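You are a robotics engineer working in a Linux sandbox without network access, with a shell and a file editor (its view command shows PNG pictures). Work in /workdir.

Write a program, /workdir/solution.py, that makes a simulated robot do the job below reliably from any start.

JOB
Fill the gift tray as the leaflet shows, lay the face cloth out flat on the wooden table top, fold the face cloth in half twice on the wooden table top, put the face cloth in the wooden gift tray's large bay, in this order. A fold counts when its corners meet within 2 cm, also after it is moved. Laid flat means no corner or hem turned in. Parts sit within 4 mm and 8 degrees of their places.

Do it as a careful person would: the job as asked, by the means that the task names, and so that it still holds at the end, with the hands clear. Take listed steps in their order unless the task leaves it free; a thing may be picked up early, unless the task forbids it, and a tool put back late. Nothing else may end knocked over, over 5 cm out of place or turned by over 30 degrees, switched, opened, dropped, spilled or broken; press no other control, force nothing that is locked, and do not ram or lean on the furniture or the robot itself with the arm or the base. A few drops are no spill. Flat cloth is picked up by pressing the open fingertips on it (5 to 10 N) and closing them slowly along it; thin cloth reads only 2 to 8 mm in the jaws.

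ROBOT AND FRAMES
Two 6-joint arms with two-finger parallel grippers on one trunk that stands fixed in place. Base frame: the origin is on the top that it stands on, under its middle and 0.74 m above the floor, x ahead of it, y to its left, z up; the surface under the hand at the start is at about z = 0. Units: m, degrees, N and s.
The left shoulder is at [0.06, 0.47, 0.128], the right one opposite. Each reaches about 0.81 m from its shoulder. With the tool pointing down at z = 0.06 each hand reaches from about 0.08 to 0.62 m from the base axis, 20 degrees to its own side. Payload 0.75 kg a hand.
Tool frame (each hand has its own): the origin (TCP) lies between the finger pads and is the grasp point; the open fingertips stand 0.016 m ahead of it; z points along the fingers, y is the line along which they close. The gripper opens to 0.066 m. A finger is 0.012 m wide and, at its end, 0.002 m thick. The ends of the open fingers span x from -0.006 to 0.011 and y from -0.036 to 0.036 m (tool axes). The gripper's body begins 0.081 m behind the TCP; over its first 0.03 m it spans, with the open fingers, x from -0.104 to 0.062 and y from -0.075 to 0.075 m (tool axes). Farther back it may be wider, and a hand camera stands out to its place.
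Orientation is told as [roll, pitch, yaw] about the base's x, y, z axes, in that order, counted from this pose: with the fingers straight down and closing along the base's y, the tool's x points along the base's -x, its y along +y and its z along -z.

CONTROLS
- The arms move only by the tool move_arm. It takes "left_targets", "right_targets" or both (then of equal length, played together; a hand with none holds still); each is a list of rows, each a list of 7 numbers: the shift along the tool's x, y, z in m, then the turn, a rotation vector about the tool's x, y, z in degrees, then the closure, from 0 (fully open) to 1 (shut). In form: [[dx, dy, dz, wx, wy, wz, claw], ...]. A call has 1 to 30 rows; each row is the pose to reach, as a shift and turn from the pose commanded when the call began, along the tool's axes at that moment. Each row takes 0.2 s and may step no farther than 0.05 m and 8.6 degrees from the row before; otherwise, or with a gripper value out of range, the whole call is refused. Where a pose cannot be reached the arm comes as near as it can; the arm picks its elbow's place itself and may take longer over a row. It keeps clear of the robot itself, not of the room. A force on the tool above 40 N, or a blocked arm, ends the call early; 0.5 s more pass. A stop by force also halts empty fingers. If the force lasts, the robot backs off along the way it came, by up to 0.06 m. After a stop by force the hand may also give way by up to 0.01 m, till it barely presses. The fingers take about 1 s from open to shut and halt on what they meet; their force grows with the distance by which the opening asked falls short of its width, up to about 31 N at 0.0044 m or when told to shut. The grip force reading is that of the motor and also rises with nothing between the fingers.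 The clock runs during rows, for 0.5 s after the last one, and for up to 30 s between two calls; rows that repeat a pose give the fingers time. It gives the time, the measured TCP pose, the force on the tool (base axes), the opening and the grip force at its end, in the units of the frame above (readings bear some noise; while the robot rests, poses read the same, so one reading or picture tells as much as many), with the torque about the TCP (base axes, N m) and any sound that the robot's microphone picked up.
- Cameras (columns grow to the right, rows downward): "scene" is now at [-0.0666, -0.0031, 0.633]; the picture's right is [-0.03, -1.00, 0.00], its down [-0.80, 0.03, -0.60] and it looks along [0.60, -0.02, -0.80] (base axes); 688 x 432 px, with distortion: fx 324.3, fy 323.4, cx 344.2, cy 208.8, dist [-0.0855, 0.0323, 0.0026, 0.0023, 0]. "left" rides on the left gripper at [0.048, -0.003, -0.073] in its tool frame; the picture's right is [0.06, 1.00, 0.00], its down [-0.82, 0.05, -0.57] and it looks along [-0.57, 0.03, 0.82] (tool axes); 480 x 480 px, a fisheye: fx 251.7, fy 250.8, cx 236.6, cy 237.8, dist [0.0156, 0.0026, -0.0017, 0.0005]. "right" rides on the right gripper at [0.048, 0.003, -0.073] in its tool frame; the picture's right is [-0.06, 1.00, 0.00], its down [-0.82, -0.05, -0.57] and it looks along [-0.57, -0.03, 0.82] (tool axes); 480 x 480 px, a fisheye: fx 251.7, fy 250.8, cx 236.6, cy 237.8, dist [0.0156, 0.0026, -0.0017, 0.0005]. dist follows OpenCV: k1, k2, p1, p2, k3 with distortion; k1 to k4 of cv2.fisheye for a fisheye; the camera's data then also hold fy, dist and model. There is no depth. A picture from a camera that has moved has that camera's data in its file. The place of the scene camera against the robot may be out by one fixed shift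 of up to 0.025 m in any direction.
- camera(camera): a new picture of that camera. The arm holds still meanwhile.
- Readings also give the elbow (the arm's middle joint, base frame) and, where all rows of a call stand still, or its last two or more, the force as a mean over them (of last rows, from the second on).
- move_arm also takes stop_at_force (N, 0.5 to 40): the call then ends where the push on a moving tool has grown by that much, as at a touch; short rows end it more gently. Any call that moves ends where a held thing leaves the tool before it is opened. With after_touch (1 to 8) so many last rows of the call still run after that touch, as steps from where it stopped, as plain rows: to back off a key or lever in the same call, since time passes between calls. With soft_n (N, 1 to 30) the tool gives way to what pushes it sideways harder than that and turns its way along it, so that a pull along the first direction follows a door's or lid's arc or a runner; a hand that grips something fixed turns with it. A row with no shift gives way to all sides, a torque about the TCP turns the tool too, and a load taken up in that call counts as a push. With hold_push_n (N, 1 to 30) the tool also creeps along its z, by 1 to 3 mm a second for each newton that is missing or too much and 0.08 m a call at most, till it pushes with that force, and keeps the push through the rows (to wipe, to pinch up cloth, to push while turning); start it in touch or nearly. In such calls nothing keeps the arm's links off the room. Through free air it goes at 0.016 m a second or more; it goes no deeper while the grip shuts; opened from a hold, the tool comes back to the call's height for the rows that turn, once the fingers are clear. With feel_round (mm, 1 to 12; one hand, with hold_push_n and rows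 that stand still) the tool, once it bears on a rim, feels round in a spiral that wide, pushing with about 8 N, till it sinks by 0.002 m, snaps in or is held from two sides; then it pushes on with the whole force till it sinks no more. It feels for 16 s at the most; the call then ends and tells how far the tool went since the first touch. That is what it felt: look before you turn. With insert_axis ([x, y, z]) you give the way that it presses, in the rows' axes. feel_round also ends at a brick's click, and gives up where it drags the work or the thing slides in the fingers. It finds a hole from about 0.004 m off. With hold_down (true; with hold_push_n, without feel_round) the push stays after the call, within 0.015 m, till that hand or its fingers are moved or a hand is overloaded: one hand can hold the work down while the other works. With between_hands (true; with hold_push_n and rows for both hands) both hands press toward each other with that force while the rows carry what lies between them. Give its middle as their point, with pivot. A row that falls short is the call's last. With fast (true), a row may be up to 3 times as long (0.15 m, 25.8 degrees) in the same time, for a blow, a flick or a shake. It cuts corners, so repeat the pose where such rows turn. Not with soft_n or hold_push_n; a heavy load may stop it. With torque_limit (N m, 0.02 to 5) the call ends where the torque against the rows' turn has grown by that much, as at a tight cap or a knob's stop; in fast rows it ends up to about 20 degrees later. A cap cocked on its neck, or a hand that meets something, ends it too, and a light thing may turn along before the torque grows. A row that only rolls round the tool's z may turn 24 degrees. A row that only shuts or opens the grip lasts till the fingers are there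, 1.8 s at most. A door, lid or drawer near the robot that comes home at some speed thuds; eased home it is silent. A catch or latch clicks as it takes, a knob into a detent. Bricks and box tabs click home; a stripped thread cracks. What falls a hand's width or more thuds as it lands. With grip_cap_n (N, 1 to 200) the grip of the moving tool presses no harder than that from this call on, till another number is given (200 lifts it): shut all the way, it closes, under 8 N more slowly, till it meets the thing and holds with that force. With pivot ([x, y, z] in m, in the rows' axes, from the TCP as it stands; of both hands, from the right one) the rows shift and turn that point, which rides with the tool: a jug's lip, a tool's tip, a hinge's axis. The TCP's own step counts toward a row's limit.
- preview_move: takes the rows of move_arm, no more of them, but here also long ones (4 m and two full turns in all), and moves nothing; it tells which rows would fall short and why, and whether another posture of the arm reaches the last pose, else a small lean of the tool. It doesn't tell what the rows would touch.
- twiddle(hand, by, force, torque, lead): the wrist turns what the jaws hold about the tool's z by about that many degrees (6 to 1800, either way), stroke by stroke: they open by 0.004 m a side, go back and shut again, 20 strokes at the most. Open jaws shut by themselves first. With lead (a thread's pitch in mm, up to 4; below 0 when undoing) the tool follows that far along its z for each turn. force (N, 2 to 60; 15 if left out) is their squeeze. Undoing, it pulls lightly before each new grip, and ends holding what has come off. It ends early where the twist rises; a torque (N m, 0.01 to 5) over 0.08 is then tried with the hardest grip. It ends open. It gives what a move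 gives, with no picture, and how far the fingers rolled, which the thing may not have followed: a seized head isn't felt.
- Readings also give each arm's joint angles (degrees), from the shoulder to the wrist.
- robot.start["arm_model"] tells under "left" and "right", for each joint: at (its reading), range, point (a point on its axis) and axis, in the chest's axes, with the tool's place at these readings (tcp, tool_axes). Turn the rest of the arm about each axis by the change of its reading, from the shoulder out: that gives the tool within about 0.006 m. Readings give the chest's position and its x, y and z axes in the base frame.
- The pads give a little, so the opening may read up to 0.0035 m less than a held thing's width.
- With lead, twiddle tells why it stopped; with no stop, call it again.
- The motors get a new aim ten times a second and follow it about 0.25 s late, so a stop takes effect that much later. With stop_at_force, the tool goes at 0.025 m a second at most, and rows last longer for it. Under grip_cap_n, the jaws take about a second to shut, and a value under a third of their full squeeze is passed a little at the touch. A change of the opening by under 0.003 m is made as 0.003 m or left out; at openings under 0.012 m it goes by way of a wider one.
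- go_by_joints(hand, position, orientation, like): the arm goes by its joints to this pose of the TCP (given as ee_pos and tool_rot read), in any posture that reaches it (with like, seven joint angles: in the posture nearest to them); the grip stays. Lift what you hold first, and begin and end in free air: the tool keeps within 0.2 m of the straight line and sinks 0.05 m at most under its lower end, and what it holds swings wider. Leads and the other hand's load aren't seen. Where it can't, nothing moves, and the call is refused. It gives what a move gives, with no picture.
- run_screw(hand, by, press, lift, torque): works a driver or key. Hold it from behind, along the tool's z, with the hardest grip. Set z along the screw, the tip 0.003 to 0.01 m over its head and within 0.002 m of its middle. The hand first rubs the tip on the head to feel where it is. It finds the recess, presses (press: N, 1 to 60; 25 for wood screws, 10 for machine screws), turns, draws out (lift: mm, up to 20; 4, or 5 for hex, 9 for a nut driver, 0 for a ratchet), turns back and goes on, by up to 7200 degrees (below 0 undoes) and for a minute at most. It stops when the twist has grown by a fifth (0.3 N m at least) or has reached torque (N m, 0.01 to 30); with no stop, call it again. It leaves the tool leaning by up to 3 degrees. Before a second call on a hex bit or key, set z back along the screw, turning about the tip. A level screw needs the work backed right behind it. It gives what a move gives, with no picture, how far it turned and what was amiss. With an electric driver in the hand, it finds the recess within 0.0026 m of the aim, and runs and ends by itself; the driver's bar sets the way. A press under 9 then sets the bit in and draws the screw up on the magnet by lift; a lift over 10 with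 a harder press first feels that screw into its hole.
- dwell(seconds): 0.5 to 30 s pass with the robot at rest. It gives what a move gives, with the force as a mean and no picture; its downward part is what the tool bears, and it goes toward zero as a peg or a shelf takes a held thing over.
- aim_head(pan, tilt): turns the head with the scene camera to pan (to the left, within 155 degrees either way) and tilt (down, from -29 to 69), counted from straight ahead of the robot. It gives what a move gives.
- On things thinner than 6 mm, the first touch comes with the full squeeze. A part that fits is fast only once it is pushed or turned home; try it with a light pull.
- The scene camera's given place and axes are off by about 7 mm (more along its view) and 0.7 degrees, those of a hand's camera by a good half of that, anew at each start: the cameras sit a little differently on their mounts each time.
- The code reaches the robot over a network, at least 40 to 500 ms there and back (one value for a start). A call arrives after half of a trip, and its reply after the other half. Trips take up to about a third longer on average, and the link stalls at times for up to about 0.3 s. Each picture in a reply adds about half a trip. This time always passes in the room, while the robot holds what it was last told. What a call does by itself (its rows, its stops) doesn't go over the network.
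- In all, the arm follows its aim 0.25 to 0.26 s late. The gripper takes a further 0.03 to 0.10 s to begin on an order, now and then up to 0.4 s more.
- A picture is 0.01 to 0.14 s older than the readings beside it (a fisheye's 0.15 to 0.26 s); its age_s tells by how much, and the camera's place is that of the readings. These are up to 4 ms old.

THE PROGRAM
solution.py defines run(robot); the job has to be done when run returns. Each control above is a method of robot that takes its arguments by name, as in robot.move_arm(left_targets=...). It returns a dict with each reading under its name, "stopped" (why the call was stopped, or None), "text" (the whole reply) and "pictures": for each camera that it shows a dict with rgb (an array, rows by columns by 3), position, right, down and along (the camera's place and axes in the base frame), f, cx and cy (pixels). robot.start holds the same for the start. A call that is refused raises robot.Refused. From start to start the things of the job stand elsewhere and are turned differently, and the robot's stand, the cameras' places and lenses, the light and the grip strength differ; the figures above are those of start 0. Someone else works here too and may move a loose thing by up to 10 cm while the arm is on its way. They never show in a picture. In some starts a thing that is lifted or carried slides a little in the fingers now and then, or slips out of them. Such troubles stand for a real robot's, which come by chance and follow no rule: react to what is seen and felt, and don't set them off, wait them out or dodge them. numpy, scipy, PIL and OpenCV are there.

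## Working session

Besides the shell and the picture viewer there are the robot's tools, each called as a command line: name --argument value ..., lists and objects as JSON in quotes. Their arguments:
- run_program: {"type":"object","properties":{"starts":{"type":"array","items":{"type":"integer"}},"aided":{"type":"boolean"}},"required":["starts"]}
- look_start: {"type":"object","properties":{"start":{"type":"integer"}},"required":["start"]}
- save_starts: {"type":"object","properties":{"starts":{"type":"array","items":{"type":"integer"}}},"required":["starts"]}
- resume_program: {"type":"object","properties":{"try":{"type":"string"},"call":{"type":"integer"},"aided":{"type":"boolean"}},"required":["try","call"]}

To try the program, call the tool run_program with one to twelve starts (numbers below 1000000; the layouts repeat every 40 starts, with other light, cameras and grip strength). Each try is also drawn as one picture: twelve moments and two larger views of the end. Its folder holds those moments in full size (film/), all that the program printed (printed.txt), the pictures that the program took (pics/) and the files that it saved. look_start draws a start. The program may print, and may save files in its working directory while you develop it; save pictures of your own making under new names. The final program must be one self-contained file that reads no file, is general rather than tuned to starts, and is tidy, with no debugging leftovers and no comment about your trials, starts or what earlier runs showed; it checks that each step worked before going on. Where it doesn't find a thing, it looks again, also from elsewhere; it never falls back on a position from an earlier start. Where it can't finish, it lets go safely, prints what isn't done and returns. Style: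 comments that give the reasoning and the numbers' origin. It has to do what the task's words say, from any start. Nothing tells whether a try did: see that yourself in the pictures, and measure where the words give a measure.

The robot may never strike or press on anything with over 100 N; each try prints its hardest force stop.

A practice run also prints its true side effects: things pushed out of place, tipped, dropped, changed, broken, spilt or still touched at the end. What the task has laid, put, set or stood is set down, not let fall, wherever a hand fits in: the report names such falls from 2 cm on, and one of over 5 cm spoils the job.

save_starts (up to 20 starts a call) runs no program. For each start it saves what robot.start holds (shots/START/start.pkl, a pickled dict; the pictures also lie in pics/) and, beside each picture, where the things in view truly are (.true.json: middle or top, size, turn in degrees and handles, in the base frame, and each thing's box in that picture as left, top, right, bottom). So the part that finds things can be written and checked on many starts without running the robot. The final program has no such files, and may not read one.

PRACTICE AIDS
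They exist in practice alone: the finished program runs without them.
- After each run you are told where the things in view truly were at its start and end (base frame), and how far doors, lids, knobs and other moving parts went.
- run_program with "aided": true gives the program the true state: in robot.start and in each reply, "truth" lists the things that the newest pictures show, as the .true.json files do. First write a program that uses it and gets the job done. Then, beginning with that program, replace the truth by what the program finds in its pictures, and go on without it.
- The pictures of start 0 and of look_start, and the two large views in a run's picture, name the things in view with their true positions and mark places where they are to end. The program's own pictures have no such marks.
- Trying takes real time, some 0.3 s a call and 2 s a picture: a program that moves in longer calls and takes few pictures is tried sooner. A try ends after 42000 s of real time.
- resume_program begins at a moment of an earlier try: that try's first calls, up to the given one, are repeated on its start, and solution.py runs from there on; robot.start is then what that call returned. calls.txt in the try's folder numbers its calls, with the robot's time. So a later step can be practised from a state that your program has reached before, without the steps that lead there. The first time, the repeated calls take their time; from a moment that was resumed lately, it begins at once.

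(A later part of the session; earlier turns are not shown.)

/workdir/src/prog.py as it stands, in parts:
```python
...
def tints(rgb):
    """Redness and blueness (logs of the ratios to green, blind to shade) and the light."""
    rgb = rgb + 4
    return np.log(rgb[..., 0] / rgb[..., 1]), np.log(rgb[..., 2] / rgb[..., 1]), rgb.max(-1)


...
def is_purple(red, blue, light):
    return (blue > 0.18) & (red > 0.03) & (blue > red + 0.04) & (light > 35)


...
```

run_program --starts '[100,101,102,103,104,105,106,107,108,109,110,111]' --aided false

```text
start 100: the program ran to its end; ended at 376 s after 272 calls; force stops 0; side effects: none; picture: runs/093_start100/film.png
truly, at the start (base frame, m): wooden gift tray middle [0.312, 0.409, 0.018], turned -90.0 degrees; slatted soap dish middle [0.486, 0.535, 0.024], turned -90.0 degrees; blossom bath soap middle [0.486, 0.445, 0.021], turned -90.0 degrees; hand balm tin middle [0.447, 0.666, 0.017], turned 26.0 degrees; face cloth middle [0.452, -0.368, 0.007], its own corners [[0.453, -0.42, 0.008], [0.637, -0.467, 0.024], [0.363, -0.366, 0.008], [0.295, -0.243, 0.003]], 62% lying open; wooden table top top [0.346, 0.12, 0.0], turned -90.0 degrees; wooden gift tray's large bay top [0.312, 0.456, 0.006], turned -90.0 degrees; gift board middle [0.486, 0.45, 0.004], turned -90.0 degrees; bath gift leaflet middle [0.636, 0.55, 0.133], turned -90.0 degrees
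truly, at the end (base frame, m): wooden gift tray middle [0.313, 0.409, 0.018], turned -90.0 degrees; slatted soap dish middle [0.348, 0.309, 0.022], turned -91.0 degrees; blossom bath soap middle [0.349, 0.309, 0.045], turned -90.0 degrees; hand balm tin middle [0.256, 0.31, 0.023], turned 8.0 degrees; face cloth middle [0.311, 0.45, 0.019], its own corners [[0.239, 0.517, 0.03], [0.241, 0.528, 0.019], [0.235, 0.525, 0.015], [0.24, 0.511, 0.009]], 27% lying open; wooden table top top [0.346, 0.12, 0.0], turned -90.0 degrees; wooden gift tray's large bay top [0.313, 0.456, 0.006], turned -90.0 degrees; microwave door middle [0.346, -0.804, 0.311], turned to 0.0 degrees (shut 0.0, open 100.0); gift board middle [0.486, 0.45, 0.004], turned -90.0 degrees; bath gift leaflet middle [0.636, 0.55, 0.133], turned -90.0 degrees
truly, parts that move: top left sink unit drawer slides from 0 (shut) to 475 (open) mm: 0 at the start, 0 to 0 on the way, 0 at the end; microwave door turns from 0 (shut) to 100 (open) degrees: 0 at the start, 0 to 0 on the way, 0 at the end
The gift tray is filled, with the folded face cloth in its large bay.

start 101: the program ran to its end; ended at 405 s after 300 calls; force stops 0; side effects: none; picture: runs/093_start101/film.png
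truly, at the start (base frame, m): wooden gift tray middle [0.312, 0.37, 0.018], turned -91.0 degrees; slatted soap dish middle [0.486, 0.485, 0.024], turned -90.0 degrees; blossom bath soap middle [0.486, 0.395, 0.021], turned -90.0 degrees; hand balm tin middle [0.473, 0.274, 0.025], turned -45.0 degrees; face cloth middle [0.463, -0.382, 0.007], its own corners [[0.467, -0.433, 0.008], [0.652, -0.47, 0.024], [0.374, -0.383, 0.008], [0.3, -0.264, 0.003]], 62% lying open; wooden table top top [0.346, 0.07, 0.0], turned -90.0 degrees; wooden gift tray's large bay top [0.313, 0.417, 0.006], turned -91.0 degrees; gift board middle [0.486, 0.4, 0.004], turned -90.0 degrees; bath gift leaflet middle [0.636, 0.5, 0.133], turned -90.0 degrees
truly, at the end (base frame, m): wooden gift tray middle [0.311, 0.37, 0.018], turned -92.0 degrees; slatted soap dish middle [0.345, 0.269, 0.022], turned -92.0 degrees; blossom bath soap middle [0.346, 0.267, 0.045], turned -92.0 degrees; hand balm tin middle [0.252, 0.272, 0.023], turned -36.0 degrees; face cloth middle [0.31, 0.412, 0.019], its own corners [[0.248, 0.484, 0.035], [0.246, 0.493, 0.029], [0.243, 0.495, 0.02], [0.257, 0.467, 0.008]], 27% lying open; wooden table top top [0.346, 0.07, 0.0], turned -90.0 degrees; wooden gift tray's large bay top [0.312, 0.417, 0.006], turned -92.0 degrees; microwave door middle [0.346, -0.854, 0.311], turned to 0.0 degrees (shut 0.0, open 100.0); gift board middle [0.486, 0.4, 0.004], turned -90.0 degrees; bath gift leaflet middle [0.636, 0.5, 0.133], turned -90.0 degrees
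truly, parts that move: microwave door turns from 0 (shut) to 100 (open) degrees: 0 at the start, 0 to 0 on the way, 0 at the end
The gift tray is filled, with the folded face cloth in its large bay.

start 102: the program ran to its end; ended at 374 s after 260 calls; force stops 0; side effects: none; picture: runs/093_start102/film.png
truly, at the start (base frame, m): wooden gift tray middle [0.316, 0.44, 0.018], turned -90.0 degrees; slatted soap dish middle [0.478, 0.541, 0.024], turned 87.0 degrees; blossom bath soap middle [0.486, 0.445, 0.021], turned -90.0 degrees; hand balm tin middle [0.469, 0.3, 0.022], turned -19.0 degrees; face cloth middle [0.453, -0.351, 0.007], its own corners [[0.456, -0.403, 0.008], [0.641, -0.443, 0.024], [0.364, -0.351, 0.008], [0.292, -0.231, 0.003]], 62% lying open; wooden table top top [0.346, 0.12, 0.0], turned -90.0 degrees; wooden gift tray's large bay top [0.316, 0.487, 0.006], turned -90.0 degrees; gift board middle [0.486, 0.45, 0.004], turned -90.0 degrees; microwave door middle [0.346, -0.804, 0.311], turned to 0.0 degrees (shut 0.0, open 100.0); bath gift leaflet middle [0.636, 0.55, 0.133], turned -90.0 degrees
truly, at the end (base frame, m): wooden gift tray middle [0.316, 0.44, 0.018], turned -90.0 degrees; slatted soap dish middle [0.353, 0.341, 0.022], turned 90.0 degrees; blossom bath soap middle [0.352, 0.342, 0.045], turned -90.0 degrees; hand balm tin middle [0.259, 0.34, 0.023], turned -5.0 degrees; face cloth middle [0.319, 0.486, 0.019], its own corners [[0.255, 0.557, 0.031], [0.256, 0.572, 0.023], [0.259, 0.567, 0.016], [0.255, 0.56, 0.009]], 27% lying open; wooden table top top [0.346, 0.12, 0.0], turned -90.0 degrees; wooden gift tray's large bay top [0.316, 0.487, 0.006], turned -90.0 degrees; microwave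 door middle [0.346, -0.804, 0.311], turned to 0.0 degrees (shut 0.0, open 100.0); gift board middle [0.486, 0.45, 0.004], turned -90.0 degrees; bath gift leaflet middle [0.636, 0.55, 0.133], turned -90.0 degrees
truly, parts that move: microwave door turns from 0 (shut) to 100 (open) degrees: 0 at the start, 0 to 0 on the way, 0 at the end; top left sink unit drawer slides from 0 (shut) to 475 (open) mm: 0 at the start, 0 to 0 on the way, 0 at the end
The gift tray is filled, with the folded face cloth in its large bay.

start 103: the program ran to its end; ended at 448 s after 302 calls; force stops 0; side effects: none; picture: runs/093_start103/film.png
truly, at the start (base frame, m): wooden gift tray middle [0.316, 0.44, 0.018], turned -90.0 degrees; slatted soap dish middle [0.486, 0.535, 0.024], turned -90.0 degrees; blossom bath soap middle [0.486, 0.445, 0.021], turned -90.0 degrees; hand balm tin middle [0.37, 0.23, 0.017], turned 72.0 degrees; face cloth middle [0.362, -0.399, 0.007], its own corners [[0.351, -0.45, 0.008], [0.517, -0.54, 0.024], [0.277, -0.374, 0.008], [0.242, -0.238, 0.003]], 61% lying open; wooden table top top [0.346, 0.12, 0.0], turned -90.0 degrees; wooden gift tray's large bay top [0.316, 0.487, 0.006], turned -90.0 degrees; gift board middle [0.486, 0.45, 0.004], turned -90.0 degrees
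truly, at the end (base frame, m): wooden gift tray middle [0.316, 0.438, 0.018], turned -91.0 degrees; slatted soap dish middle [0.349, 0.337, 0.022], turned -91.0 degrees; blossom bath soap middle [0.35, 0.338, 0.045], turned -91.0 degrees; hand balm tin middle [0.258, 0.338, 0.023], turned 97.0 degrees; face cloth middle [0.313, 0.48, 0.019], its own corners [[0.248, 0.549, 0.029], [0.247, 0.557, 0.024], [0.246, 0.559, 0.016], [0.238, 0.544, 0.009]], 27% lying open; wooden table top top [0.346, 0.12, 0.0], turned -90.0 degrees; wooden gift tray's large bay top [0.316, 0.485, 0.006], turned -91.0 degrees; microwave door middle [0.346, -0.804, 0.311], turned to 0.0 degrees (shut 0.0, open 100.0); gift board middle [0.486, 0.45, 0.004], turned -90.0 degrees; microwave turntable middle [0.511, -0.812, 0.219], turned to 0.0 degrees (shut 0.0, open 90.0); bath gift leaflet middle [0.636, 0.55, 0.133], turned -90.0 degrees; top left sink unit drawer middle [0.375, -0.891, 0.047], slid to 0.0 (shut 0.0, open 0.475)
truly, parts that move: microwave door turns from 0 (shut) to 100 (open) degrees: 0 at the start, 0 to 0 on the way, 0 at the end; top left sink unit drawer slides from 0 (shut) to 475 (open) mm: 0 at the start, 0 to 0 on the way, 0 at the end; microwave turntable turns from 0 (shut) to 90 (open) degrees: 0 at the start, 0 to 0 on the way, 0 at the end
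The gift tray is filled, with the folded face cloth in its large bay.

start 104: the program ran to its end; ended at 398 s after 246 calls; force stops 0; side effects: none; picture: runs/093_start104/film.png
truly, at the start (base frame, m): wooden gift tray middle [0.31, 0.444, 0.018], turned -91.0 degrees; slatted soap dish middle [0.486, 0.535, 0.024], turned -90.0 degrees; blossom bath soap middle [0.486, 0.445, 0.021], turned -90.0 degrees; hand balm tin middle [0.487, 0.377, 0.025], turned 139.0 degrees; face cloth middle [0.459, -0.385, 0.007], its own corners [[0.447, -0.435, 0.008], [0.611, -0.529, 0.024], [0.374, -0.358, 0.008], [0.342, -0.222, 0.003]], 62% lying open; wooden table top top [0.346, 0.12, 0.0], turned -90.0 degrees; wooden gift tray's large bay top [0.31, 0.491, 0.006], turned -91.0 degrees; gift board middle [0.486, 0.45, 0.004], turned -90.0 degrees; bath gift leaflet middle [0.648, 0.551, 0.133], turned -91.0 degrees
truly, at the end (base frame, m): wooden gift tray middle [0.31, 0.444, 0.018], turned -91.0 degrees; slatted soap dish middle [0.344, 0.344, 0.022], turned -91.0 degrees; blossom bath soap middle [0.344, 0.344, 0.045], turned -90.0 degrees; hand balm tin middle [0.253, 0.344, 0.023], turned 137.0 degrees; face cloth middle [0.306, 0.485, 0.019], its own corners [[0.242, 0.557, 0.031], [0.238, 0.564, 0.022], [0.239, 0.564, 0.016], [0.237, 0.554, 0.009]], 27% lying open; wooden table top top [0.346, 0.12, 0.0], turned -90.0 degrees; wooden gift tray's large bay top [0.31, 0.491, 0.006], turned -91.0 degrees; microwave door middle [0.346, -0.804, 0.311], turned to 0.0 degrees (shut 0.0, open 100.0); gift board middle [0.486, 0.45, 0.004], turned -90.0 degrees; bath gift leaflet middle [0.648, 0.551, 0.133], turned -91.0 degrees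; top left sink unit drawer middle [0.375, -0.891, 0.047], slid to 0.0 (shut 0.0, open 0.475)
truly, parts that move: microwave door turns from 0 (shut) to 100 (open) degrees: 0 at the start, 0 to 0 on the way, 0 at the end; microwave turntable turns from 0 (shut) to 90 (open) degrees: 0 at the start, 0 to 0 on the way, 0 at the end; top left sink unit drawer slides from 0 (shut) to 475 (open) mm: 0 at the start, 0 to 0 on the way, 0 at the end
The gift tray is filled, with the folded face cloth in its large bay.

start 105: the program ran to its end; ended at 455 s after 280 calls; force stops 0; side effects: none; picture: runs/093_start105/film.png
truly, at the start (base frame, m): wooden gift tray middle [0.316, 0.39, 0.018], turned -90.0 degrees; slatted soap dish middle [0.486, 0.485, 0.024], turned -90.0 degrees; blossom bath soap middle [0.486, 0.395, 0.021], turned -90.0 degrees; hand balm tin middle [0.486, 0.31, 0.025], turned -90.0 degrees; face cloth middle [0.46, -0.435, 0.007], its own corners [[0.451, -0.487, 0.008], [0.621, -0.57, 0.024], [0.374, -0.414, 0.008], [0.333, -0.28, 0.003]], 62% lying open; wooden table top top [0.346, 0.07, 0.0], turned -90.0 degrees; wooden gift tray's large bay top [0.316, 0.437, 0.006], turned -90.0 degrees; gift board middle [0.486, 0.4, 0.004], turned -90.0 degrees; bath gift leaflet middle [0.639, 0.486, 0.133], turned -91.0 degrees
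truly, at the end (base frame, m): wooden gift tray middle [0.316, 0.39, 0.018], turned -91.0 degrees; slatted soap dish middle [0.35, 0.289, 0.022], turned -91.0 degrees; blossom bath soap middle [0.35, 0.291, 0.045], turned -91.0 degrees; hand balm tin middle [0.259, 0.291, 0.023], turned -79.0 degrees; face cloth middle [0.309, 0.434, 0.019], its own corners [[0.252, 0.503, 0.031], [0.238, 0.513, 0.023], [0.237, 0.511, 0.017], [0.239, 0.503, 0.009]], 27% lying open; wooden table top top [0.346, 0.07, 0.0], turned -90.0 degrees; wooden gift tray's large bay top [0.316, 0.437, 0.006], turned -91.0 degrees; microwave door middle [0.346, -0.854, 0.311], turned to 0.0 degrees (shut 0.0, open 100.0); gift board middle [0.486, 0.4, 0.004], turned -90.0 degrees; bath gift leaflet middle [0.639, 0.486, 0.133], turned -91.0 degrees
truly, parts that move: microwave door turns from 0 (shut) to 100 (open) degrees: 0 at the start, 0 to 0 on the way, 0 at the end; microwave turntable turns from 0 (shut) to 90 (open) degrees: 0 at the start, 0 to 0 on the way, 0 at the end
The gift tray is filled, with the folded face cloth in its large bay.

start 106: the program ran to its end; ended at 432 s after 301 calls; force stops 0; side effects: none; picture: runs/093_start106/film.png
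truly, at the start (base frame, m): wooden gift tray middle [0.316, 0.34, 0.018], turned -90.0 degrees; slatted soap dish middle [0.486, 0.435, 0.024], turned -90.0 degrees; blossom bath soap middle [0.486, 0.345, 0.021], turned -90.0 degrees; hand balm tin middle [0.434, 0.561, 0.017], turned -109.0 degrees; face cloth middle [0.471, -0.47, 0.007], its own corners [[0.464, -0.521, 0.008], [0.639, -0.595, 0.024], [0.384, -0.453, 0.008], [0.335, -0.322, 0.003]], 62% lying open; wooden table top top [0.346, 0.02, 0.0], turned -90.0 degrees; wooden gift tray's large bay top [0.316, 0.387, 0.006], turned -90.0 degrees; gift board middle [0.486, 0.35, 0.004], turned -90.0 degrees
truly, at the end (base frame, m): wooden gift tray middle [0.313, 0.34, 0.018], turned -91.0 degrees; slatted soap dish middle [0.347, 0.241, 0.022], turned -91.0 degrees; blossom bath soap middle [0.348, 0.24, 0.045], turned -91.0 degrees; hand balm tin middle [0.255, 0.24, 0.023], turned -109.0 degrees; face cloth middle [0.31, 0.382, 0.019], its own corners [[0.247, 0.454, 0.029], [0.256, 0.47, 0.021], [0.255, 0.468, 0.015], [0.253, 0.463, 0.009]], 27% lying open; wooden table top top [0.346, 0.02, 0.0], turned -90.0 degrees; wooden gift tray's large bay top [0.314, 0.387, 0.006], turned -91.0 degrees; gift board middle [0.486, 0.35, 0.004], turned -90.0 degrees; microwave door middle [0.346, -0.904, 0.311], turned to 0.0 degrees (shut 0.0, open 100.0); bath gift leaflet middle [0.648, 0.448, 0.133], turned -90.0 degrees
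truly, parts that move: microwave door turns from 0 (shut) to 100 (open) degrees: 0 at the start, 0 to 0 on the way, 0 at the end
The gift tray is filled, with the folded face cloth in its large bay.

start 107: the program ran to its end; ended at 386 s after 263 calls; force stops 0; side effects: none; picture: runs/093_start107/film.png
truly, at the start (base frame, m): wooden gift tray middle [0.316, 0.44, 0.018], turned -90.0 degrees; slatted soap dish middle [0.486, 0.535, 0.024], turned -90.0 degrees; blossom bath soap middle [0.475, 0.454, 0.021], turned -163.0 degrees; hand balm tin middle [0.363, 0.171, 0.017], turned -132.0 degrees; face cloth middle [0.496, -0.347, 0.007], its own corners [[0.489, -0.398, 0.008], [0.663, -0.473, 0.024], [0.409, -0.33, 0.008], [0.361, -0.198, 0.003]], 62% lying open; wooden table top top [0.346, 0.12, 0.0], turned -90.0 degrees; wooden gift tray's large bay top [0.316, 0.487, 0.006], turned -90.0 degrees; gift board middle [0.486, 0.45, 0.004], turned -90.0 degrees; bath gift leaflet middle [0.636, 0.556, 0.133], turned -90.0 degrees
truly, at the end (base frame, m): wooden gift tray middle [0.316, 0.44, 0.018], turned -90.0 degrees; slatted soap dish middle [0.351, 0.34, 0.022], turned -90.0 degrees; blossom bath soap middle [0.351, 0.339, 0.045], turned -90.0 degrees; hand balm tin middle [0.261, 0.34, 0.023], turned -109.0 degrees; face cloth middle [0.31, 0.487, 0.022], its own corners [[0.251, 0.561, 0.029], [0.257, 0.571, 0.021], [0.256, 0.565, 0.015], [0.252, 0.559, 0.009]], 24% lying open; wooden table top top [0.346, 0.12, 0.0], turned -90.0 degrees; wooden gift tray's large bay top [0.316, 0.487, 0.006], turned -90.0 degrees; microwave door middle [0.346, -0.804, 0.311], turned to 0.0 degrees (shut 0.0, open 100.0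); gift board middle [0.486, 0.45, 0.004], turned -90.0 degrees; microwave turntable middle [0.512, -0.812, 0.219], turned to 0.0 degrees (shut 0.0, open 90.0); bath gift leaflet middle [0.636, 0.556, 0.133], turned -90.0 degrees; top left sink unit drawer middle [0.375, -0.891, 0.047], slid to 0.0 (shut 0.0, open 0.475)
truly, parts that move: microwave door turns from 0 (shut) to 100 (open) degrees: 0 at the start, 0 to 0 on the way, 0 at the end; microwave turntable turns from 0 (shut) to 90 (open) degrees: 0 at the start, 0 to 0 on the way, 0 at the end; top left sink unit drawer slides from 0 (shut) to 475 (open) mm: 0 at the start, 0 to 0 on the way, 0 at the end
The gift tray is filled, with the folded face cloth in its large bay.

start 108: the program ran to its end; ended at 401 s after 290 calls; force stops 0; side effects: none; picture: runs/093_start108/film.png
truly, at the start (base frame, m): wooden gift tray middle [0.316, 0.44, 0.018], turned -90.0 degrees; slatted soap dish middle [0.486, 0.535, 0.024], turned -90.0 degrees; blossom bath soap middle [0.486, 0.445, 0.021], turned -90.0 degrees; hand balm tin middle [0.486, 0.36, 0.025], turned -90.0 degrees; face cloth middle [0.427, -0.33, 0.007], its own corners [[0.411, -0.379, 0.008], [0.569, -0.484, 0.024], [0.345, -0.298, 0.008], [0.321, -0.159, 0.003]], 62% lying open; wooden table top top [0.346, 0.12, 0.0], turned -90.0 degrees; wooden gift tray's large bay top [0.316, 0.487, 0.006], turned -90.0 degrees; gift board middle [0.486, 0.45, 0.004], turned -90.0 degrees; bath gift leaflet middle [0.636, 0.55, 0.133], turned -90.0 degrees
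truly, at the end (base frame, m): wooden gift tray middle [0.314, 0.441, 0.018], turned -90.0 degrees; slatted soap dish middle [0.35, 0.341, 0.022], turned -90.0 degrees; blossom bath soap middle [0.348, 0.34, 0.045], turned -90.0 degrees; hand balm tin middle [0.257, 0.341, 0.023], turned -82.0 degrees; face cloth middle [0.312, 0.483, 0.019], its own corners [[0.248, 0.557, 0.031], [0.248, 0.564, 0.023], [0.249, 0.562, 0.016], [0.247, 0.558, 0.009]], 26% lying open; wooden table top top [0.346, 0.12, 0.0], turned -90.0 degrees; wooden gift tray's large bay top [0.315, 0.488, 0.006], turned -90.0 degrees; microwave door middle [0.346, -0.804, 0.311], turned to 0.0 degrees (shut 0.0, open 100.0); gift board middle [0.486, 0.45, 0.004], turned -90.0 degrees; microwave turntable middle [0.511, -0.812, 0.219], turned to 0.0 degrees (shut 0.0, open 90.0); bath gift leaflet middle [0.636, 0.55, 0.133], turned -90.0 degrees; top left sink unit drawer middle [0.375, -0.891, 0.047], slid to 0.0 (shut 0.0, open 0.475)
truly, parts that move: microwave door turns from 0 (shut) to 100 (open) degrees: 0 at the start, 0 to 0 on the way, 0 at the end; top left sink unit drawer slides from 0 (shut) to 475 (open) mm: 0 at the start, 0 to 0 on the way, 0 at the end; microwave turntable turns from 0 (shut) to 90 (open) degrees: 0 at the start, 0 to 0 on the way, 0 at the end
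The gift tray is filled, with the folded face cloth in its large bay.

start 109: the program ran to its end; ended at 420 s after 287 calls; force stops 0; side effects: none; picture: runs/093_start109/film.png
truly, at the start (base frame, m): wooden gift tray middle [0.316, 0.44, 0.018], turned -90.0 degrees; slatted soap dish middle [0.486, 0.535, 0.024], turned -90.0 degrees; blossom bath soap middle [0.486, 0.445, 0.021], turned -90.0 degrees; hand balm tin middle [0.49, 0.328, 0.025], turned -98.0 degrees; face cloth middle [0.423, -0.361, 0.007], its own corners [[0.422, -0.413, 0.008], [0.603, -0.468, 0.024], [0.334, -0.355, 0.008], [0.272, -0.229, 0.003]], 62% lying open; wooden table top top [0.346, 0.12, 0.0], turned -90.0 degrees; wooden gift tray's large bay top [0.316, 0.487, 0.006], turned -90.0 degrees; gift board middle [0.486, 0.45, 0.004], turned -90.0 degrees; bath gift leaflet middle [0.636, 0.55, 0.133], turned -90.0 degrees
truly, at the end (base frame, m): wooden gift tray middle [0.319, 0.439, 0.018], turned -90.0 degrees; slatted soap dish middle [0.354, 0.339, 0.022], turned -89.0 degrees; blossom bath soap middle [0.355, 0.338, 0.045], turned -90.0 degrees; hand balm tin middle [0.263, 0.338, 0.023], turned -89.0 degrees; face cloth middle [0.315, 0.478, 0.019], its own corners [[0.243, 0.545, 0.03], [0.243, 0.551, 0.022], [0.243, 0.55, 0.016], [0.243, 0.543, 0.009]], 27% lying open; wooden table top top [0.346, 0.12, 0.0], turned -90.0 degrees; wooden gift tray's large bay top [0.319, 0.486, 0.006], turned -90.0 degrees; microwave door middle [0.346, -0.804, 0.311], turned to 0.0 degrees (shut 0.0, open 100.0); gift board middle [0.486, 0.45, 0.004], turned -90.0 degrees; bath gift leaflet middle [0.636, 0.55, 0.133], turned -90.0 degrees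; top left sink unit drawer middle [0.375, -0.891, 0.047], slid to 0.0 (shut 0.0, open 0.475)
truly, parts that move: microwave door turns from 0 (shut) to 100 (open) degrees: 0 at the start, 0 to 0 on the way, 0 at the end; microwave turntable turns from 0 (shut) to 90 (open) degrees: 0 at the start, 0 to 0 on the way, 0 at the end; top left sink unit drawer slides from 0 (shut) to 475 (open) mm: 0 at the start, 0 to 0 on the way, 0 at the end
The gift tray is filled, with the folded face cloth in its large bay.

start 110: the program ran to its end; ended at 371 s after 287 calls; force stops 0; side effects: none; picture: runs/093_start110/film.png
truly, at the start (base frame, m): wooden gift tray middle [0.316, 0.44, 0.018], turned -90.0 degrees; slatted soap dish middle [0.486, 0.535, 0.024], turned -90.0 degrees; blossom bath soap middle [0.486, 0.445, 0.021], turned -90.0 degrees; hand balm tin middle [0.478, 0.381, 0.025], turned 85.0 degrees; face cloth middle [0.398, -0.354, 0.007], its own corners [[0.372, -0.4, 0.008], [0.506, -0.533, 0.024], [0.323, -0.306, 0.008], [0.328, -0.166, 0.003]], 62% lying open; wooden table top top [0.346, 0.12, 0.0], turned -90.0 degrees; wooden gift tray's large bay top [0.316, 0.487, 0.006], turned -90.0 degrees; gift board middle [0.486, 0.45, 0.004], turned -90.0 degrees
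truly, at the end (base frame, m): wooden gift tray middle [0.314, 0.441, 0.018], turned -91.0 degrees; slatted soap dish middle [0.35, 0.341, 0.022], turned -90.0 degrees; blossom bath soap middle [0.35, 0.342, 0.045], turned -90.0 degrees; hand balm tin middle [0.256, 0.341, 0.023], turned 82.0 degrees; face cloth middle [0.313, 0.481, 0.019], its own corners [[0.242, 0.547, 0.031], [0.239, 0.555, 0.023], [0.24, 0.557, 0.016], [0.239, 0.543, 0.009]], 26% lying open; wooden table top top [0.346, 0.12, 0.0], turned -90.0 degrees; wooden gift tray's large bay top [0.314, 0.488, 0.006], turned -91.0 degrees; microwave door middle [0.346, -0.804, 0.311], turned to 0.0 degrees (shut 0.0, open 100.0); gift board middle [0.486, 0.45, 0.004], turned -90.0 degrees; bath gift leaflet middle [0.643, 0.546, 0.133], turned -91.0 degrees
truly, parts that move: microwave door turns from 0 (shut) to 100 (open) degrees: 0 at the start, 0 to 0 on the way, 0 at the end; top left sink unit drawer slides from 0 (shut) to 475 (open) mm: 0 at the start, 0 to 0 on the way, 0 at the end
The gift tray is filled, with the folded face cloth in its large bay.

start 111: the program ran to its end; ended at 451 s after 309 calls; force stops 0; side effects: none; picture: runs/093_start111/film.png
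truly, at the start (base frame, m): wooden gift tray middle [0.31, 0.438, 0.018], turned -91.0 degrees; slatted soap dish middle [0.486, 0.535, 0.024], turned -90.0 degrees; blossom bath soap middle [0.485, 0.409, 0.021], turned 80.0 degrees; hand balm tin middle [0.467, 0.294, 0.021], turned -165.0 degrees; face cloth middle [0.471, -0.375, 0.007], its own corners [[0.458, -0.426, 0.008], [0.622, -0.521, 0.024], [0.387, -0.348, 0.008], [0.355, -0.211, 0.003]], 62% lying open; wooden table top top [0.346, 0.12, 0.0], turned -90.0 degrees; wooden gift tray's large bay top [0.311, 0.485, 0.006], turned -91.0 degrees; gift board middle [0.486, 0.45, 0.004], turned -90.0 degrees; bath gift leaflet middle [0.636, 0.55, 0.133], turned -90.0 degrees
truly, at the end (base frame, m): wooden gift tray middle [0.307, 0.438, 0.018], turned -92.0 degrees; slatted soap dish middle [0.338, 0.338, 0.022], turned -92.0 degrees; blossom bath soap middle [0.338, 0.337, 0.045], turned 88.0 degrees; hand balm tin middle [0.246, 0.34, 0.023], turned 176.0 degrees; face cloth middle [0.308, 0.477, 0.019], its own corners [[0.247, 0.553, 0.03], [0.248, 0.562, 0.021], [0.246, 0.558, 0.016], [0.242, 0.55, 0.009]], 27% lying open; wooden table top top [0.346, 0.12, 0.0], turned -90.0 degrees; wooden gift tray's large bay top [0.308, 0.485, 0.006], turned -92.0 degrees; microwave door middle [0.346, -0.804, 0.311], turned to 0.0 degrees (shut 0.0, open 100.0); gift board middle [0.486, 0.45, 0.004], turned -90.0 degrees; bath gift leaflet middle [0.636, 0.55, 0.133], turned -90.0 degrees; top left sink unit drawer middle [0.375, -0.891, 0.047], slid to 0.0 (shut 0.0, open 0.475)
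truly, parts that move: microwave door turns from 0 (shut) to 100 (open) degrees: 0 at the start, 0 to 0 on the way, 0 at the end; top left sink unit drawer slides from 0 (shut) to 475 (open) mm: 0 at the start, 0 to 0 on the way, 0 at the end
The gift tray is filled, with the folded face cloth in its large bay.
```

View /workdir/runs/093_start107/film.png

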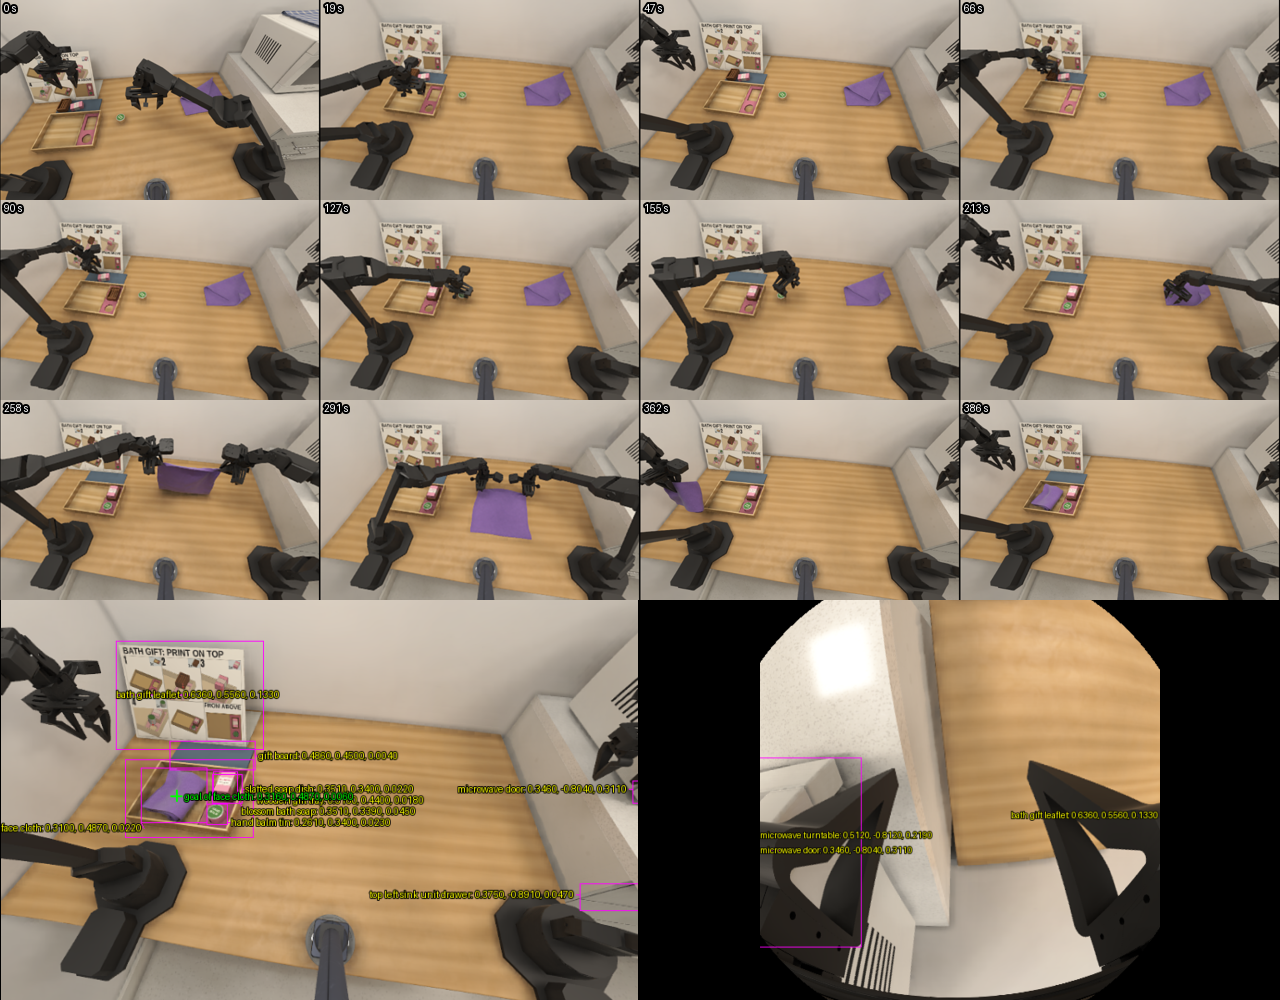

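```bash
cd /workdir; ls runs/093_start107 runs/093_start107/pics | tail -30; cat tmp/pp.py; cat tmp/fs.py
```

```text
224_scene.json
224_scene.png
225_scene.json
225_scene.png
228_left.json
228_left.png
229_right.json
229_right.png
243_left.json
243_left.png
244_right.json
244_right.png
253_scene.json
253_scene.png
256_right.json
256_right.png
264_right.json
264_right.png
273_scene.json
273_scene.png
276_left.json
276_left.png
283_scene.json
283_scene.png
285_scene.json
285_scene.png
293_left.json
293_left.png
296_left.json
296_left.png
import sys,glob,cv2,numpy as np,os
sys.path.insert(0,'/workdir/src')
from prog import *
# pp.py cols H run:call[,call] ... : raw pictures by call number
cols,H=int(sys.argv[1]),int(sys.argv[2]); ims=[]
for spec in sys.argv[3:]:
    run,calls=spec.split(':'); R=records(run+'/../'+run if False else run) if False else None
    f=open('/workdir/runs/%s/rec.pkl'%run,'rb'); R=[]
    while True:
        try: R.append(pickle.load(f))
        except EOFError: break
    for c in calls.split(','):
        c=int(c); c=min((i for i in range(1,len(R)) if R[i][0]=='camera'),key=lambda i:abs(i-c))
        (name,p),=[(n,p) for n,p in R[c][2]['pictures'].items() if n==R[c][1]['camera']]
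        im=np.asarray(p['rgb'],np.uint8)[:,:,::-1].copy(); v=View(p)
        if name=='scene':
            m=cv2.morphologyEx(balance(v).mask(is_purple),cv2.MORPH_OPEN,np.ones((3,3))); ys,xs=np.nonzero(m); x,y=int(np.median(xs)),int(np.median(ys)); r=110
            im=cv2.copyMakeBorder(im,r,r,r,r,0)[y:y+2*r,x:x+2*r]
        else: im=cv2.rotate(im,cv2.ROTATE_180)[::-1,::-1].copy()
        im=cv2.resize(im,(H,H),interpolation=cv2.INTER_CUBIC); cv2.putText(im,'%s %d %s'%(run[-7:].split('t')[-1],c,name),(4,16),0,.55,(0,255,255),2); ims.append(im)
while len(ims)%cols: ims.append(np.zeros_like(ims[0]))
cv2.imwrite('/workdir/tmp/m.png',np.vstack([np.hstack(ims[i:i+cols]) for i in range(0,len(ims),cols)]))
import sys,re,glob,numpy as np,ast
# fs.py run... : fold statistics in the cloth's own frame
def rel(l):
    m=re.search(r'REL (\w+) (\[\[.*?\]\]) \[(.*?)\]',l); c3=np.array([float(x) for x in m[3].split()]); return np.vstack([np.array(ast.literal_eval(m[2]))+c3,c3])
def f(v): return '('+','.join('%3.0f'%x for x in v)+')'
A={k:[] for k in ('f1L','f1R','e2','c1','st','end')}
for run in sys.argv[1:]:
  for d in sorted(glob.glob('/workdir/runs/%s*/log.txt'%run)):
    L=open(d).read().split('\n'); R={}; W={}; stage=None; N={}
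    for l in L:
        if ' REL ' in l:
            t=l.split(' REL ')[1].split()[0]; R[t]=rel(l)
            if t.startswith('step'): stage=t; W[t]=[]
        if ' pinched ' in l and ' w ' in l and stage: W[stage].append(float(l.split(' w ')[1].split()[0])*1000)
        if 'NOTE' in l and stage: N.setdefault(stage,[]).append(l.split('NOTE')[1].strip())
    o=d.split('/')[-2].replace('_start','/').ljust(8)
    if 'step1' in R:
        C=R['step1']; y=(C[3]-C[0])[:2]; y/=np.linalg.norm(y); M=np.array([[y[1],-y[0]],y])
        a,b=M@(C[2]-C[3])[:2],M@(C[1]-C[0])[:2]; A['f1L'].append(a); A['f1R'].append(b)
        o+=' F1 w%s L%s R%s'%(f(W.get('step0',[])),f(a),f(b))
        if 'step0' in R and 'laid1' in R: o+=' drift%s'%f([(M@(C[k]-R['laid1'][k])[:2])[0] for k in (3,0)])
        if 'step2' in R:
            C=R['step2']; e=[M@(C[k]-C[3])[:2] for k in range(3)]; A['e2'].append(e[0]); A['c1'].append(e[1]); mx=lambda C:max(np.linalg.norm((p-q)[:2]) for p in C for q in C)
            o+=' | F2 w%s c0%s c1%s c2%s max %2.0f'%(f(W['step1']),*map(f,e),mx(C))
            if 'end' in R:
                E=R['end']*(-1 if int(run[:3]) in (80,81) else 1); A['st'].append((E[0]-E[3])[:2]-e[0]); A['end'].append([mx(C),mx(E)]); o+=' | ST w%s d0%s d2%s max %2.0f'%(f(W['step2']),f((E[0]-E[3])[:2]-e[0]),f((E[2]-E[3])[:2]-e[2]),mx(E))
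    print(o,' '.join('; '.join(v) for v in N.values()),' '.join(l.split('TROUBLE')[1][:40] for l in L if 'TROUBLE' in l)[:90])
print(' '.join('%s %s+-%s'%(k,f(np.mean(v,0)),f(np.std(v,0))) for k,v in A.items() if v))
```

```bash
cd /workdir; cat > tmp/last.py <<'EOF'
import sys,glob,cv2,numpy as np
ims=[]
for d in sorted(glob.glob('/workdir/runs/%s_*'%sys.argv[1])):
    f=sorted(glob.glob(d+'/pics/*_left.png'))[-int(sys.argv[2]) if len(sys.argv)>2 else -2]
    im=cv2.imread(f)[60:400,70:410].copy(); cv2.putText(im,d.split('start')[-1],(4,18),0,.6,(0,255,255),2); ims.append(im)
while len(ims)%4: ims.append(np.zeros_like(ims[0]))
cv2.imwrite('/workdir/tmp/m.png',np.vstack([np.hstack(ims[i:i+4]) for i in range(0,len(ims),4)]))
EOF
python3 tmp/last.py 093; python3 tmp/fs.py 087 091
```

```text
087/41   F1 w(  5,  5) L( -3,  9) R(  0, 11) | F2 w(  8) c0( -5,  1) c1( -7, 12) c2( -5,  9) max 14 | ST w( 21) d0(  4,  3) d2(  8, -3) max 10  
087/42   F1 w(  5,  5) L( -8,  4) R(  4, 10) | F2 w(  8) c0(-10, -6) c1( -9,  4) c2(-11,  5) max 12 | ST w( 21) d0( 15,  3) d2( 11,  4) max 13  
087/43   F1 w(  5,  5) L( -3,  7) R(  0, 12) | F2 w( 12) c0(  0,  0) c1(  1, 12) c2( -6,  6) max 12 | ST w( 23) d0(  5,  4) d2( 10,  8) max 17 regrip None [13.3] 
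087/44   F1 w(  5,  6) L( -3,  5) R(  1,  7) | F2 w( 11) c0( -8,  9) c1(-10, 21) c2( -7,  6) max 23 | ST w( 18) d0(  7, -1) d2( 12,  2) max 18  
087/45   F1 w(  5,  6) L( -8,  9) R( -6,  9) | F2 w( 13) c0( -0,  2) c1( -4, 21) c2(-12,  7) max 21 | ST w( 20) d0( -2, -7) d2( -0, -7) max 16 regrip None [14.4] 
087/46   F1 w(  4,  7) L( -2,  8) R( -0, 13) | F2 w( 12) c0(  2, -1) c1(  2, 14) c2( -5,  7) max 15 | ST w( 19) d0( -1,  0) d2(  5, -1) max  8 regrip None [14.3] 
087/47   F1 w(  5,  5) L( -5,  7) R(  2,  8) | F2 w(  8) c0( -6, -1) c1( -6, 12) c2( -8,  8) max 13 | ST w( 17) d0(  2,  4) d2(  4,  3) max 12  
087/48   F1 w(  5,  5) L( -3,  8) R(-14,  5) | F2 w(  8) c0(  9, -5) c1(  2, 15) c2( -6,  6) max 21 | ST w( 22) d0( 11,  5) d2(  7,  3) max 21 regrip None [14.4]  the pinch has missed a layer
087/49   F1 w(  6,  5) L( -1,  4) R( -1, 11) | F2 w( 11) c0(  2, -4) c1(  3, 11) c2( -6,  3) max 15 | ST w( 22) d0(  5,  2) d2(  8,  4) max 15 regrip None [12.9] 
087/50   F1 w(  6,  6) L( -4,  6) R( -3, 12) | F2 w(  8) c0( -5, -3) c1( -9,  8) c2( -8,  6) max 12 | ST w( 22) d0(  0,  9) d2(  8, 12) max 18 sweep  the face cloth was not held
087/51   F1 w(  5,  5) L( -7,  8) R(  4, 10) | F2 w(  9) c0( -8, -0) c1(-10, 11) c2( -9,  8) max 15 | ST w( 19) d0(  7,  9) d2(  7,  8) max 16  
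087/52   F1 w(  5,  5) L( -9,  9) R( -4, 11) | F2 w(  7) c0( -8, -3) c1(-14,  9) c2(-12,  8) max 16 | ST w( 17) d0(  0,  1) d2( -0, -0) max 16 regrip slip [9.2] 
091/53   F1 w(  5,  5) L( -1,  9) R( -3, 13) | F2 w(  8) c0(  1,  1) c1( -3, 12) c2( -3,  9) max 12 | ST w( 22) d0(  7,  1) d2(  4,  1) max 12 regrip slip [24.2 23.9] 
091/56   F1 w(  6,  6) L( -1, 10) R( -2, 10) | F2 w(  8) c0( -1,  6) c1( -4, 17) c2( -4, 10) max 17 | ST w( 16) d0(  2, -0) d2(  6, -2) max 11 regrip slip [25.9] 
091/59     the tin was not found  the tin was not found  the tin was not found  the tin was not foun
091/60   F1 w(  5,  7) L( -3,  9) R( -4, 12) | F2 w(  8) c0(  9,  3) c1(  2, 15) c2( -5,  9) max 15 | ST w( 23) d0(  3,  5) d2(  6,  4) max 17  
091/62   F1 w(  5,  7) L( -4,  7) R( -2, 12) | F2 w(  7) c0( -4, -1) c1( -5, 11) c2( -6,  8) max 12 | ST w( 20) d0(  4,  3) d2( 10,  4) max 13 regrip None [5.2 11.3] 
091/65   F1 w(  5,  5) L(  2,  6) R(  3, 12) | F2 w(  9) c0( -1, -2) c1(  7, 12) c2( -3,  6) max 16 | ST w( 14) d0(  5,  7) d2(  8,  4) max 18 regrip None [12.6] regrip slip [25.5] 
091/68   F1 w(  5,  6) L( -2, 11) R( -6, 11) | F2 w( 11) c0(  6, -2) c1(  3, 12) c2( -5,  8) max 15 | ST w( 20) d0(  8, -1) d2(  6, -1) max 16 regrip None [12.2] 
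091/69   F1 w(  5,  5) L(  3,  9) R(  1, 14) | F2 w(  7) c0(  5,  8) c1(  6, 12) c2( -1,  9) max 13 | ST w( 17) d0( -1, -3) d2(  7, -1) max 17  
091/73   F1 w(  5,  6) L(  0,  9) R( -4, 10) | F2 w(  9) c0(  2, -1) c1( -2, 12) c2( -3,  9) max 14 | ST w( 20) d0(  1,  0) d2(  3, -5) max  7  
091/74   F1 w(  5,  6) L(  1,  7) R( -0, 12) | F2 w( 11) c0(  6, -3) c1(  7, 11) c2( -2,  7) max 14 | ST w( 18) d0(  5, -1) d2(  7,  0) max 13 regrip None [13.5] 
091/75   F1 w(  5,  5) L( -1, 10) R( -1, 11) | F2 w( 12) c0(  3, -1) c1(  0, 14) c2( -5, 10) max 15 | ST w( 21) d0(  6,  7) d2(  3,  8) max 18 regrip None [14.3] 
091/79   F1 w(  5,  5) L( -1,  9) R( -6, 11) | F2 w(  8) c0(  6,  7) c1(  2, 18) c2( -4,  9) max 18 | ST w( 20) d0( -1, -2) d2(  3,  1) max 15  
f1L ( -3,  8)+-(  3,  2) f1R ( -2, 11)+-(  4,  2) e2 ( -0,  0)+-(  6,  4) c1 ( -2, 13)+-(  6,  4) st (  4,  2)+-(  4,  4) end ( 15, 15)+-(  3,  3)
```

View /workdir/tmp/m.png

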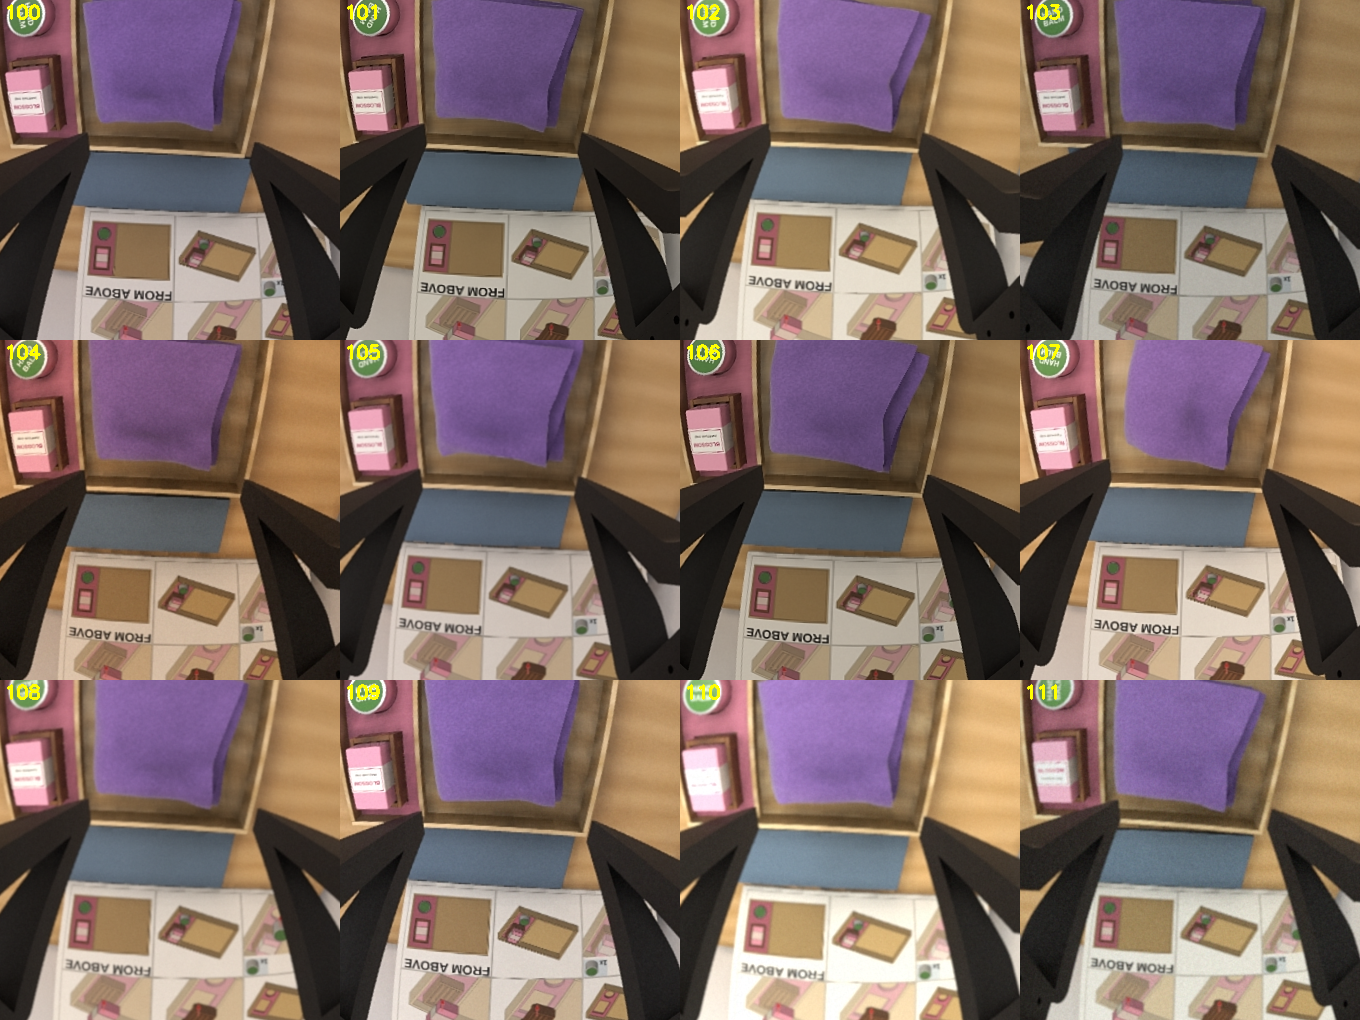

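```bash
cd /workdir; cat > tmp/tail.py <<'EOF'
import sys,glob,cv2,numpy as np
sys.path.insert(0,'/workdir/src'); sys.dont_write_bytecode=True
from prog import *
rows=[]
for r in sys.argv[1:]:
    fs=sorted(glob.glob('/workdir/runs/%s/pics/*.png'%r))[-6:-1]; ims=[]
    for f in fs:
        im=cv2.imread(f); m=cv2.morphologyEx(is_purple(*tints(im[:,:,::-1].astype(np.float32))).astype(np.uint8),cv2.MORPH_OPEN,np.ones((3,3)))
        ys,xs=np.nonzero(m); x,y=int(np.median(xs)),int(np.median(ys)); k=60 if 'scene' in f else 200 if f!=fs[-1] else 120
        im=cv2.resize(cv2.copyMakeBorder(im,k,k,k,k,0)[y:y+2*k,x:x+2*k],(300,300),interpolation=cv2.INTER_CUBIC)
        im=np.clip(im*1.3,0,255).astype(np.uint8); cv2.putText(im,r[-3:]+' '+f.split('/')[-1][:-4],(4,16),0,.5,(0,255,255),1); ims.append(im)
    rows.append(np.hstack(ims))
cv2.imwrite('/workdir/tmp/m.png',np.vstack(rows))
EOF
python3 tmp/tail.py 093_start107 093_start101 093_start108; grep -h "REL end" runs/091_start*/log.txt | awk '{print $(NF-4),$(NF-3),$(NF-2),$(NF-1),$NF}'; tail -22 runs/093_start107/calls.txt | cut -c1-200
```

```text
max 12 top 0.049 0.27
max 11 top 0.046 0.27
max 409 top 0.026 0.61
max 17 top 0.05 0.27
max 13 top 0.048 0.27
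max 18 top 0.046 0.27
max 16 top 0.046 0.27
max 17 top 0.046 0.24
max 7 top 0.047 0.26
max 13 top 0.044 0.27
max 18 top 0.051 0.27
max 15 top 0.047 0.27
242 347.2 s move_arm
243 348.9 s move_arm
244 352.8 s move_arm
245 353.7 s go_by_joints
246 356.4 s move_arm
247 356.5 s camera
248 362.0 s move_arm
249 362.1 s camera
250 363.3 s move_arm
251 366.9 s move_arm
252 369.4 s move_arm
253 371.3 s move_arm
254 372.9 s move_arm
255 376.8 s move_arm
256 378.0 s dwell
257 378.1 s camera
258 379.9 s move_arm
259 381.0 s dwell
260 381.2 s camera
261 382.7 s dwell
262 384.6 s move_arm
263 385.4 s go_by_joints
numpy/_core/fromnumeric.py:3860: RuntimeWarning: Mean of empty slice.
  return _methods._mean(a, axis=axis, dtype=dtype,
numpy/_core/_methods.py:144: RuntimeWarning: invalid value encountered in scalar divide
  ret = ret.dtype.type(ret / rcount)
Traceback (most recent call last):
  File "/workdir/tmp/tail.py", line 9, in <module>
    ys,xs=np.nonzero(m); x,y=int(np.median(xs)),int(np.median(ys)); k=60 if 'scene' in f else 200 if f!=fs[-1] else 120
                             ~~~^^^^^^^^^^^^^^^
ValueError: cannot convert float NaN to integer
```

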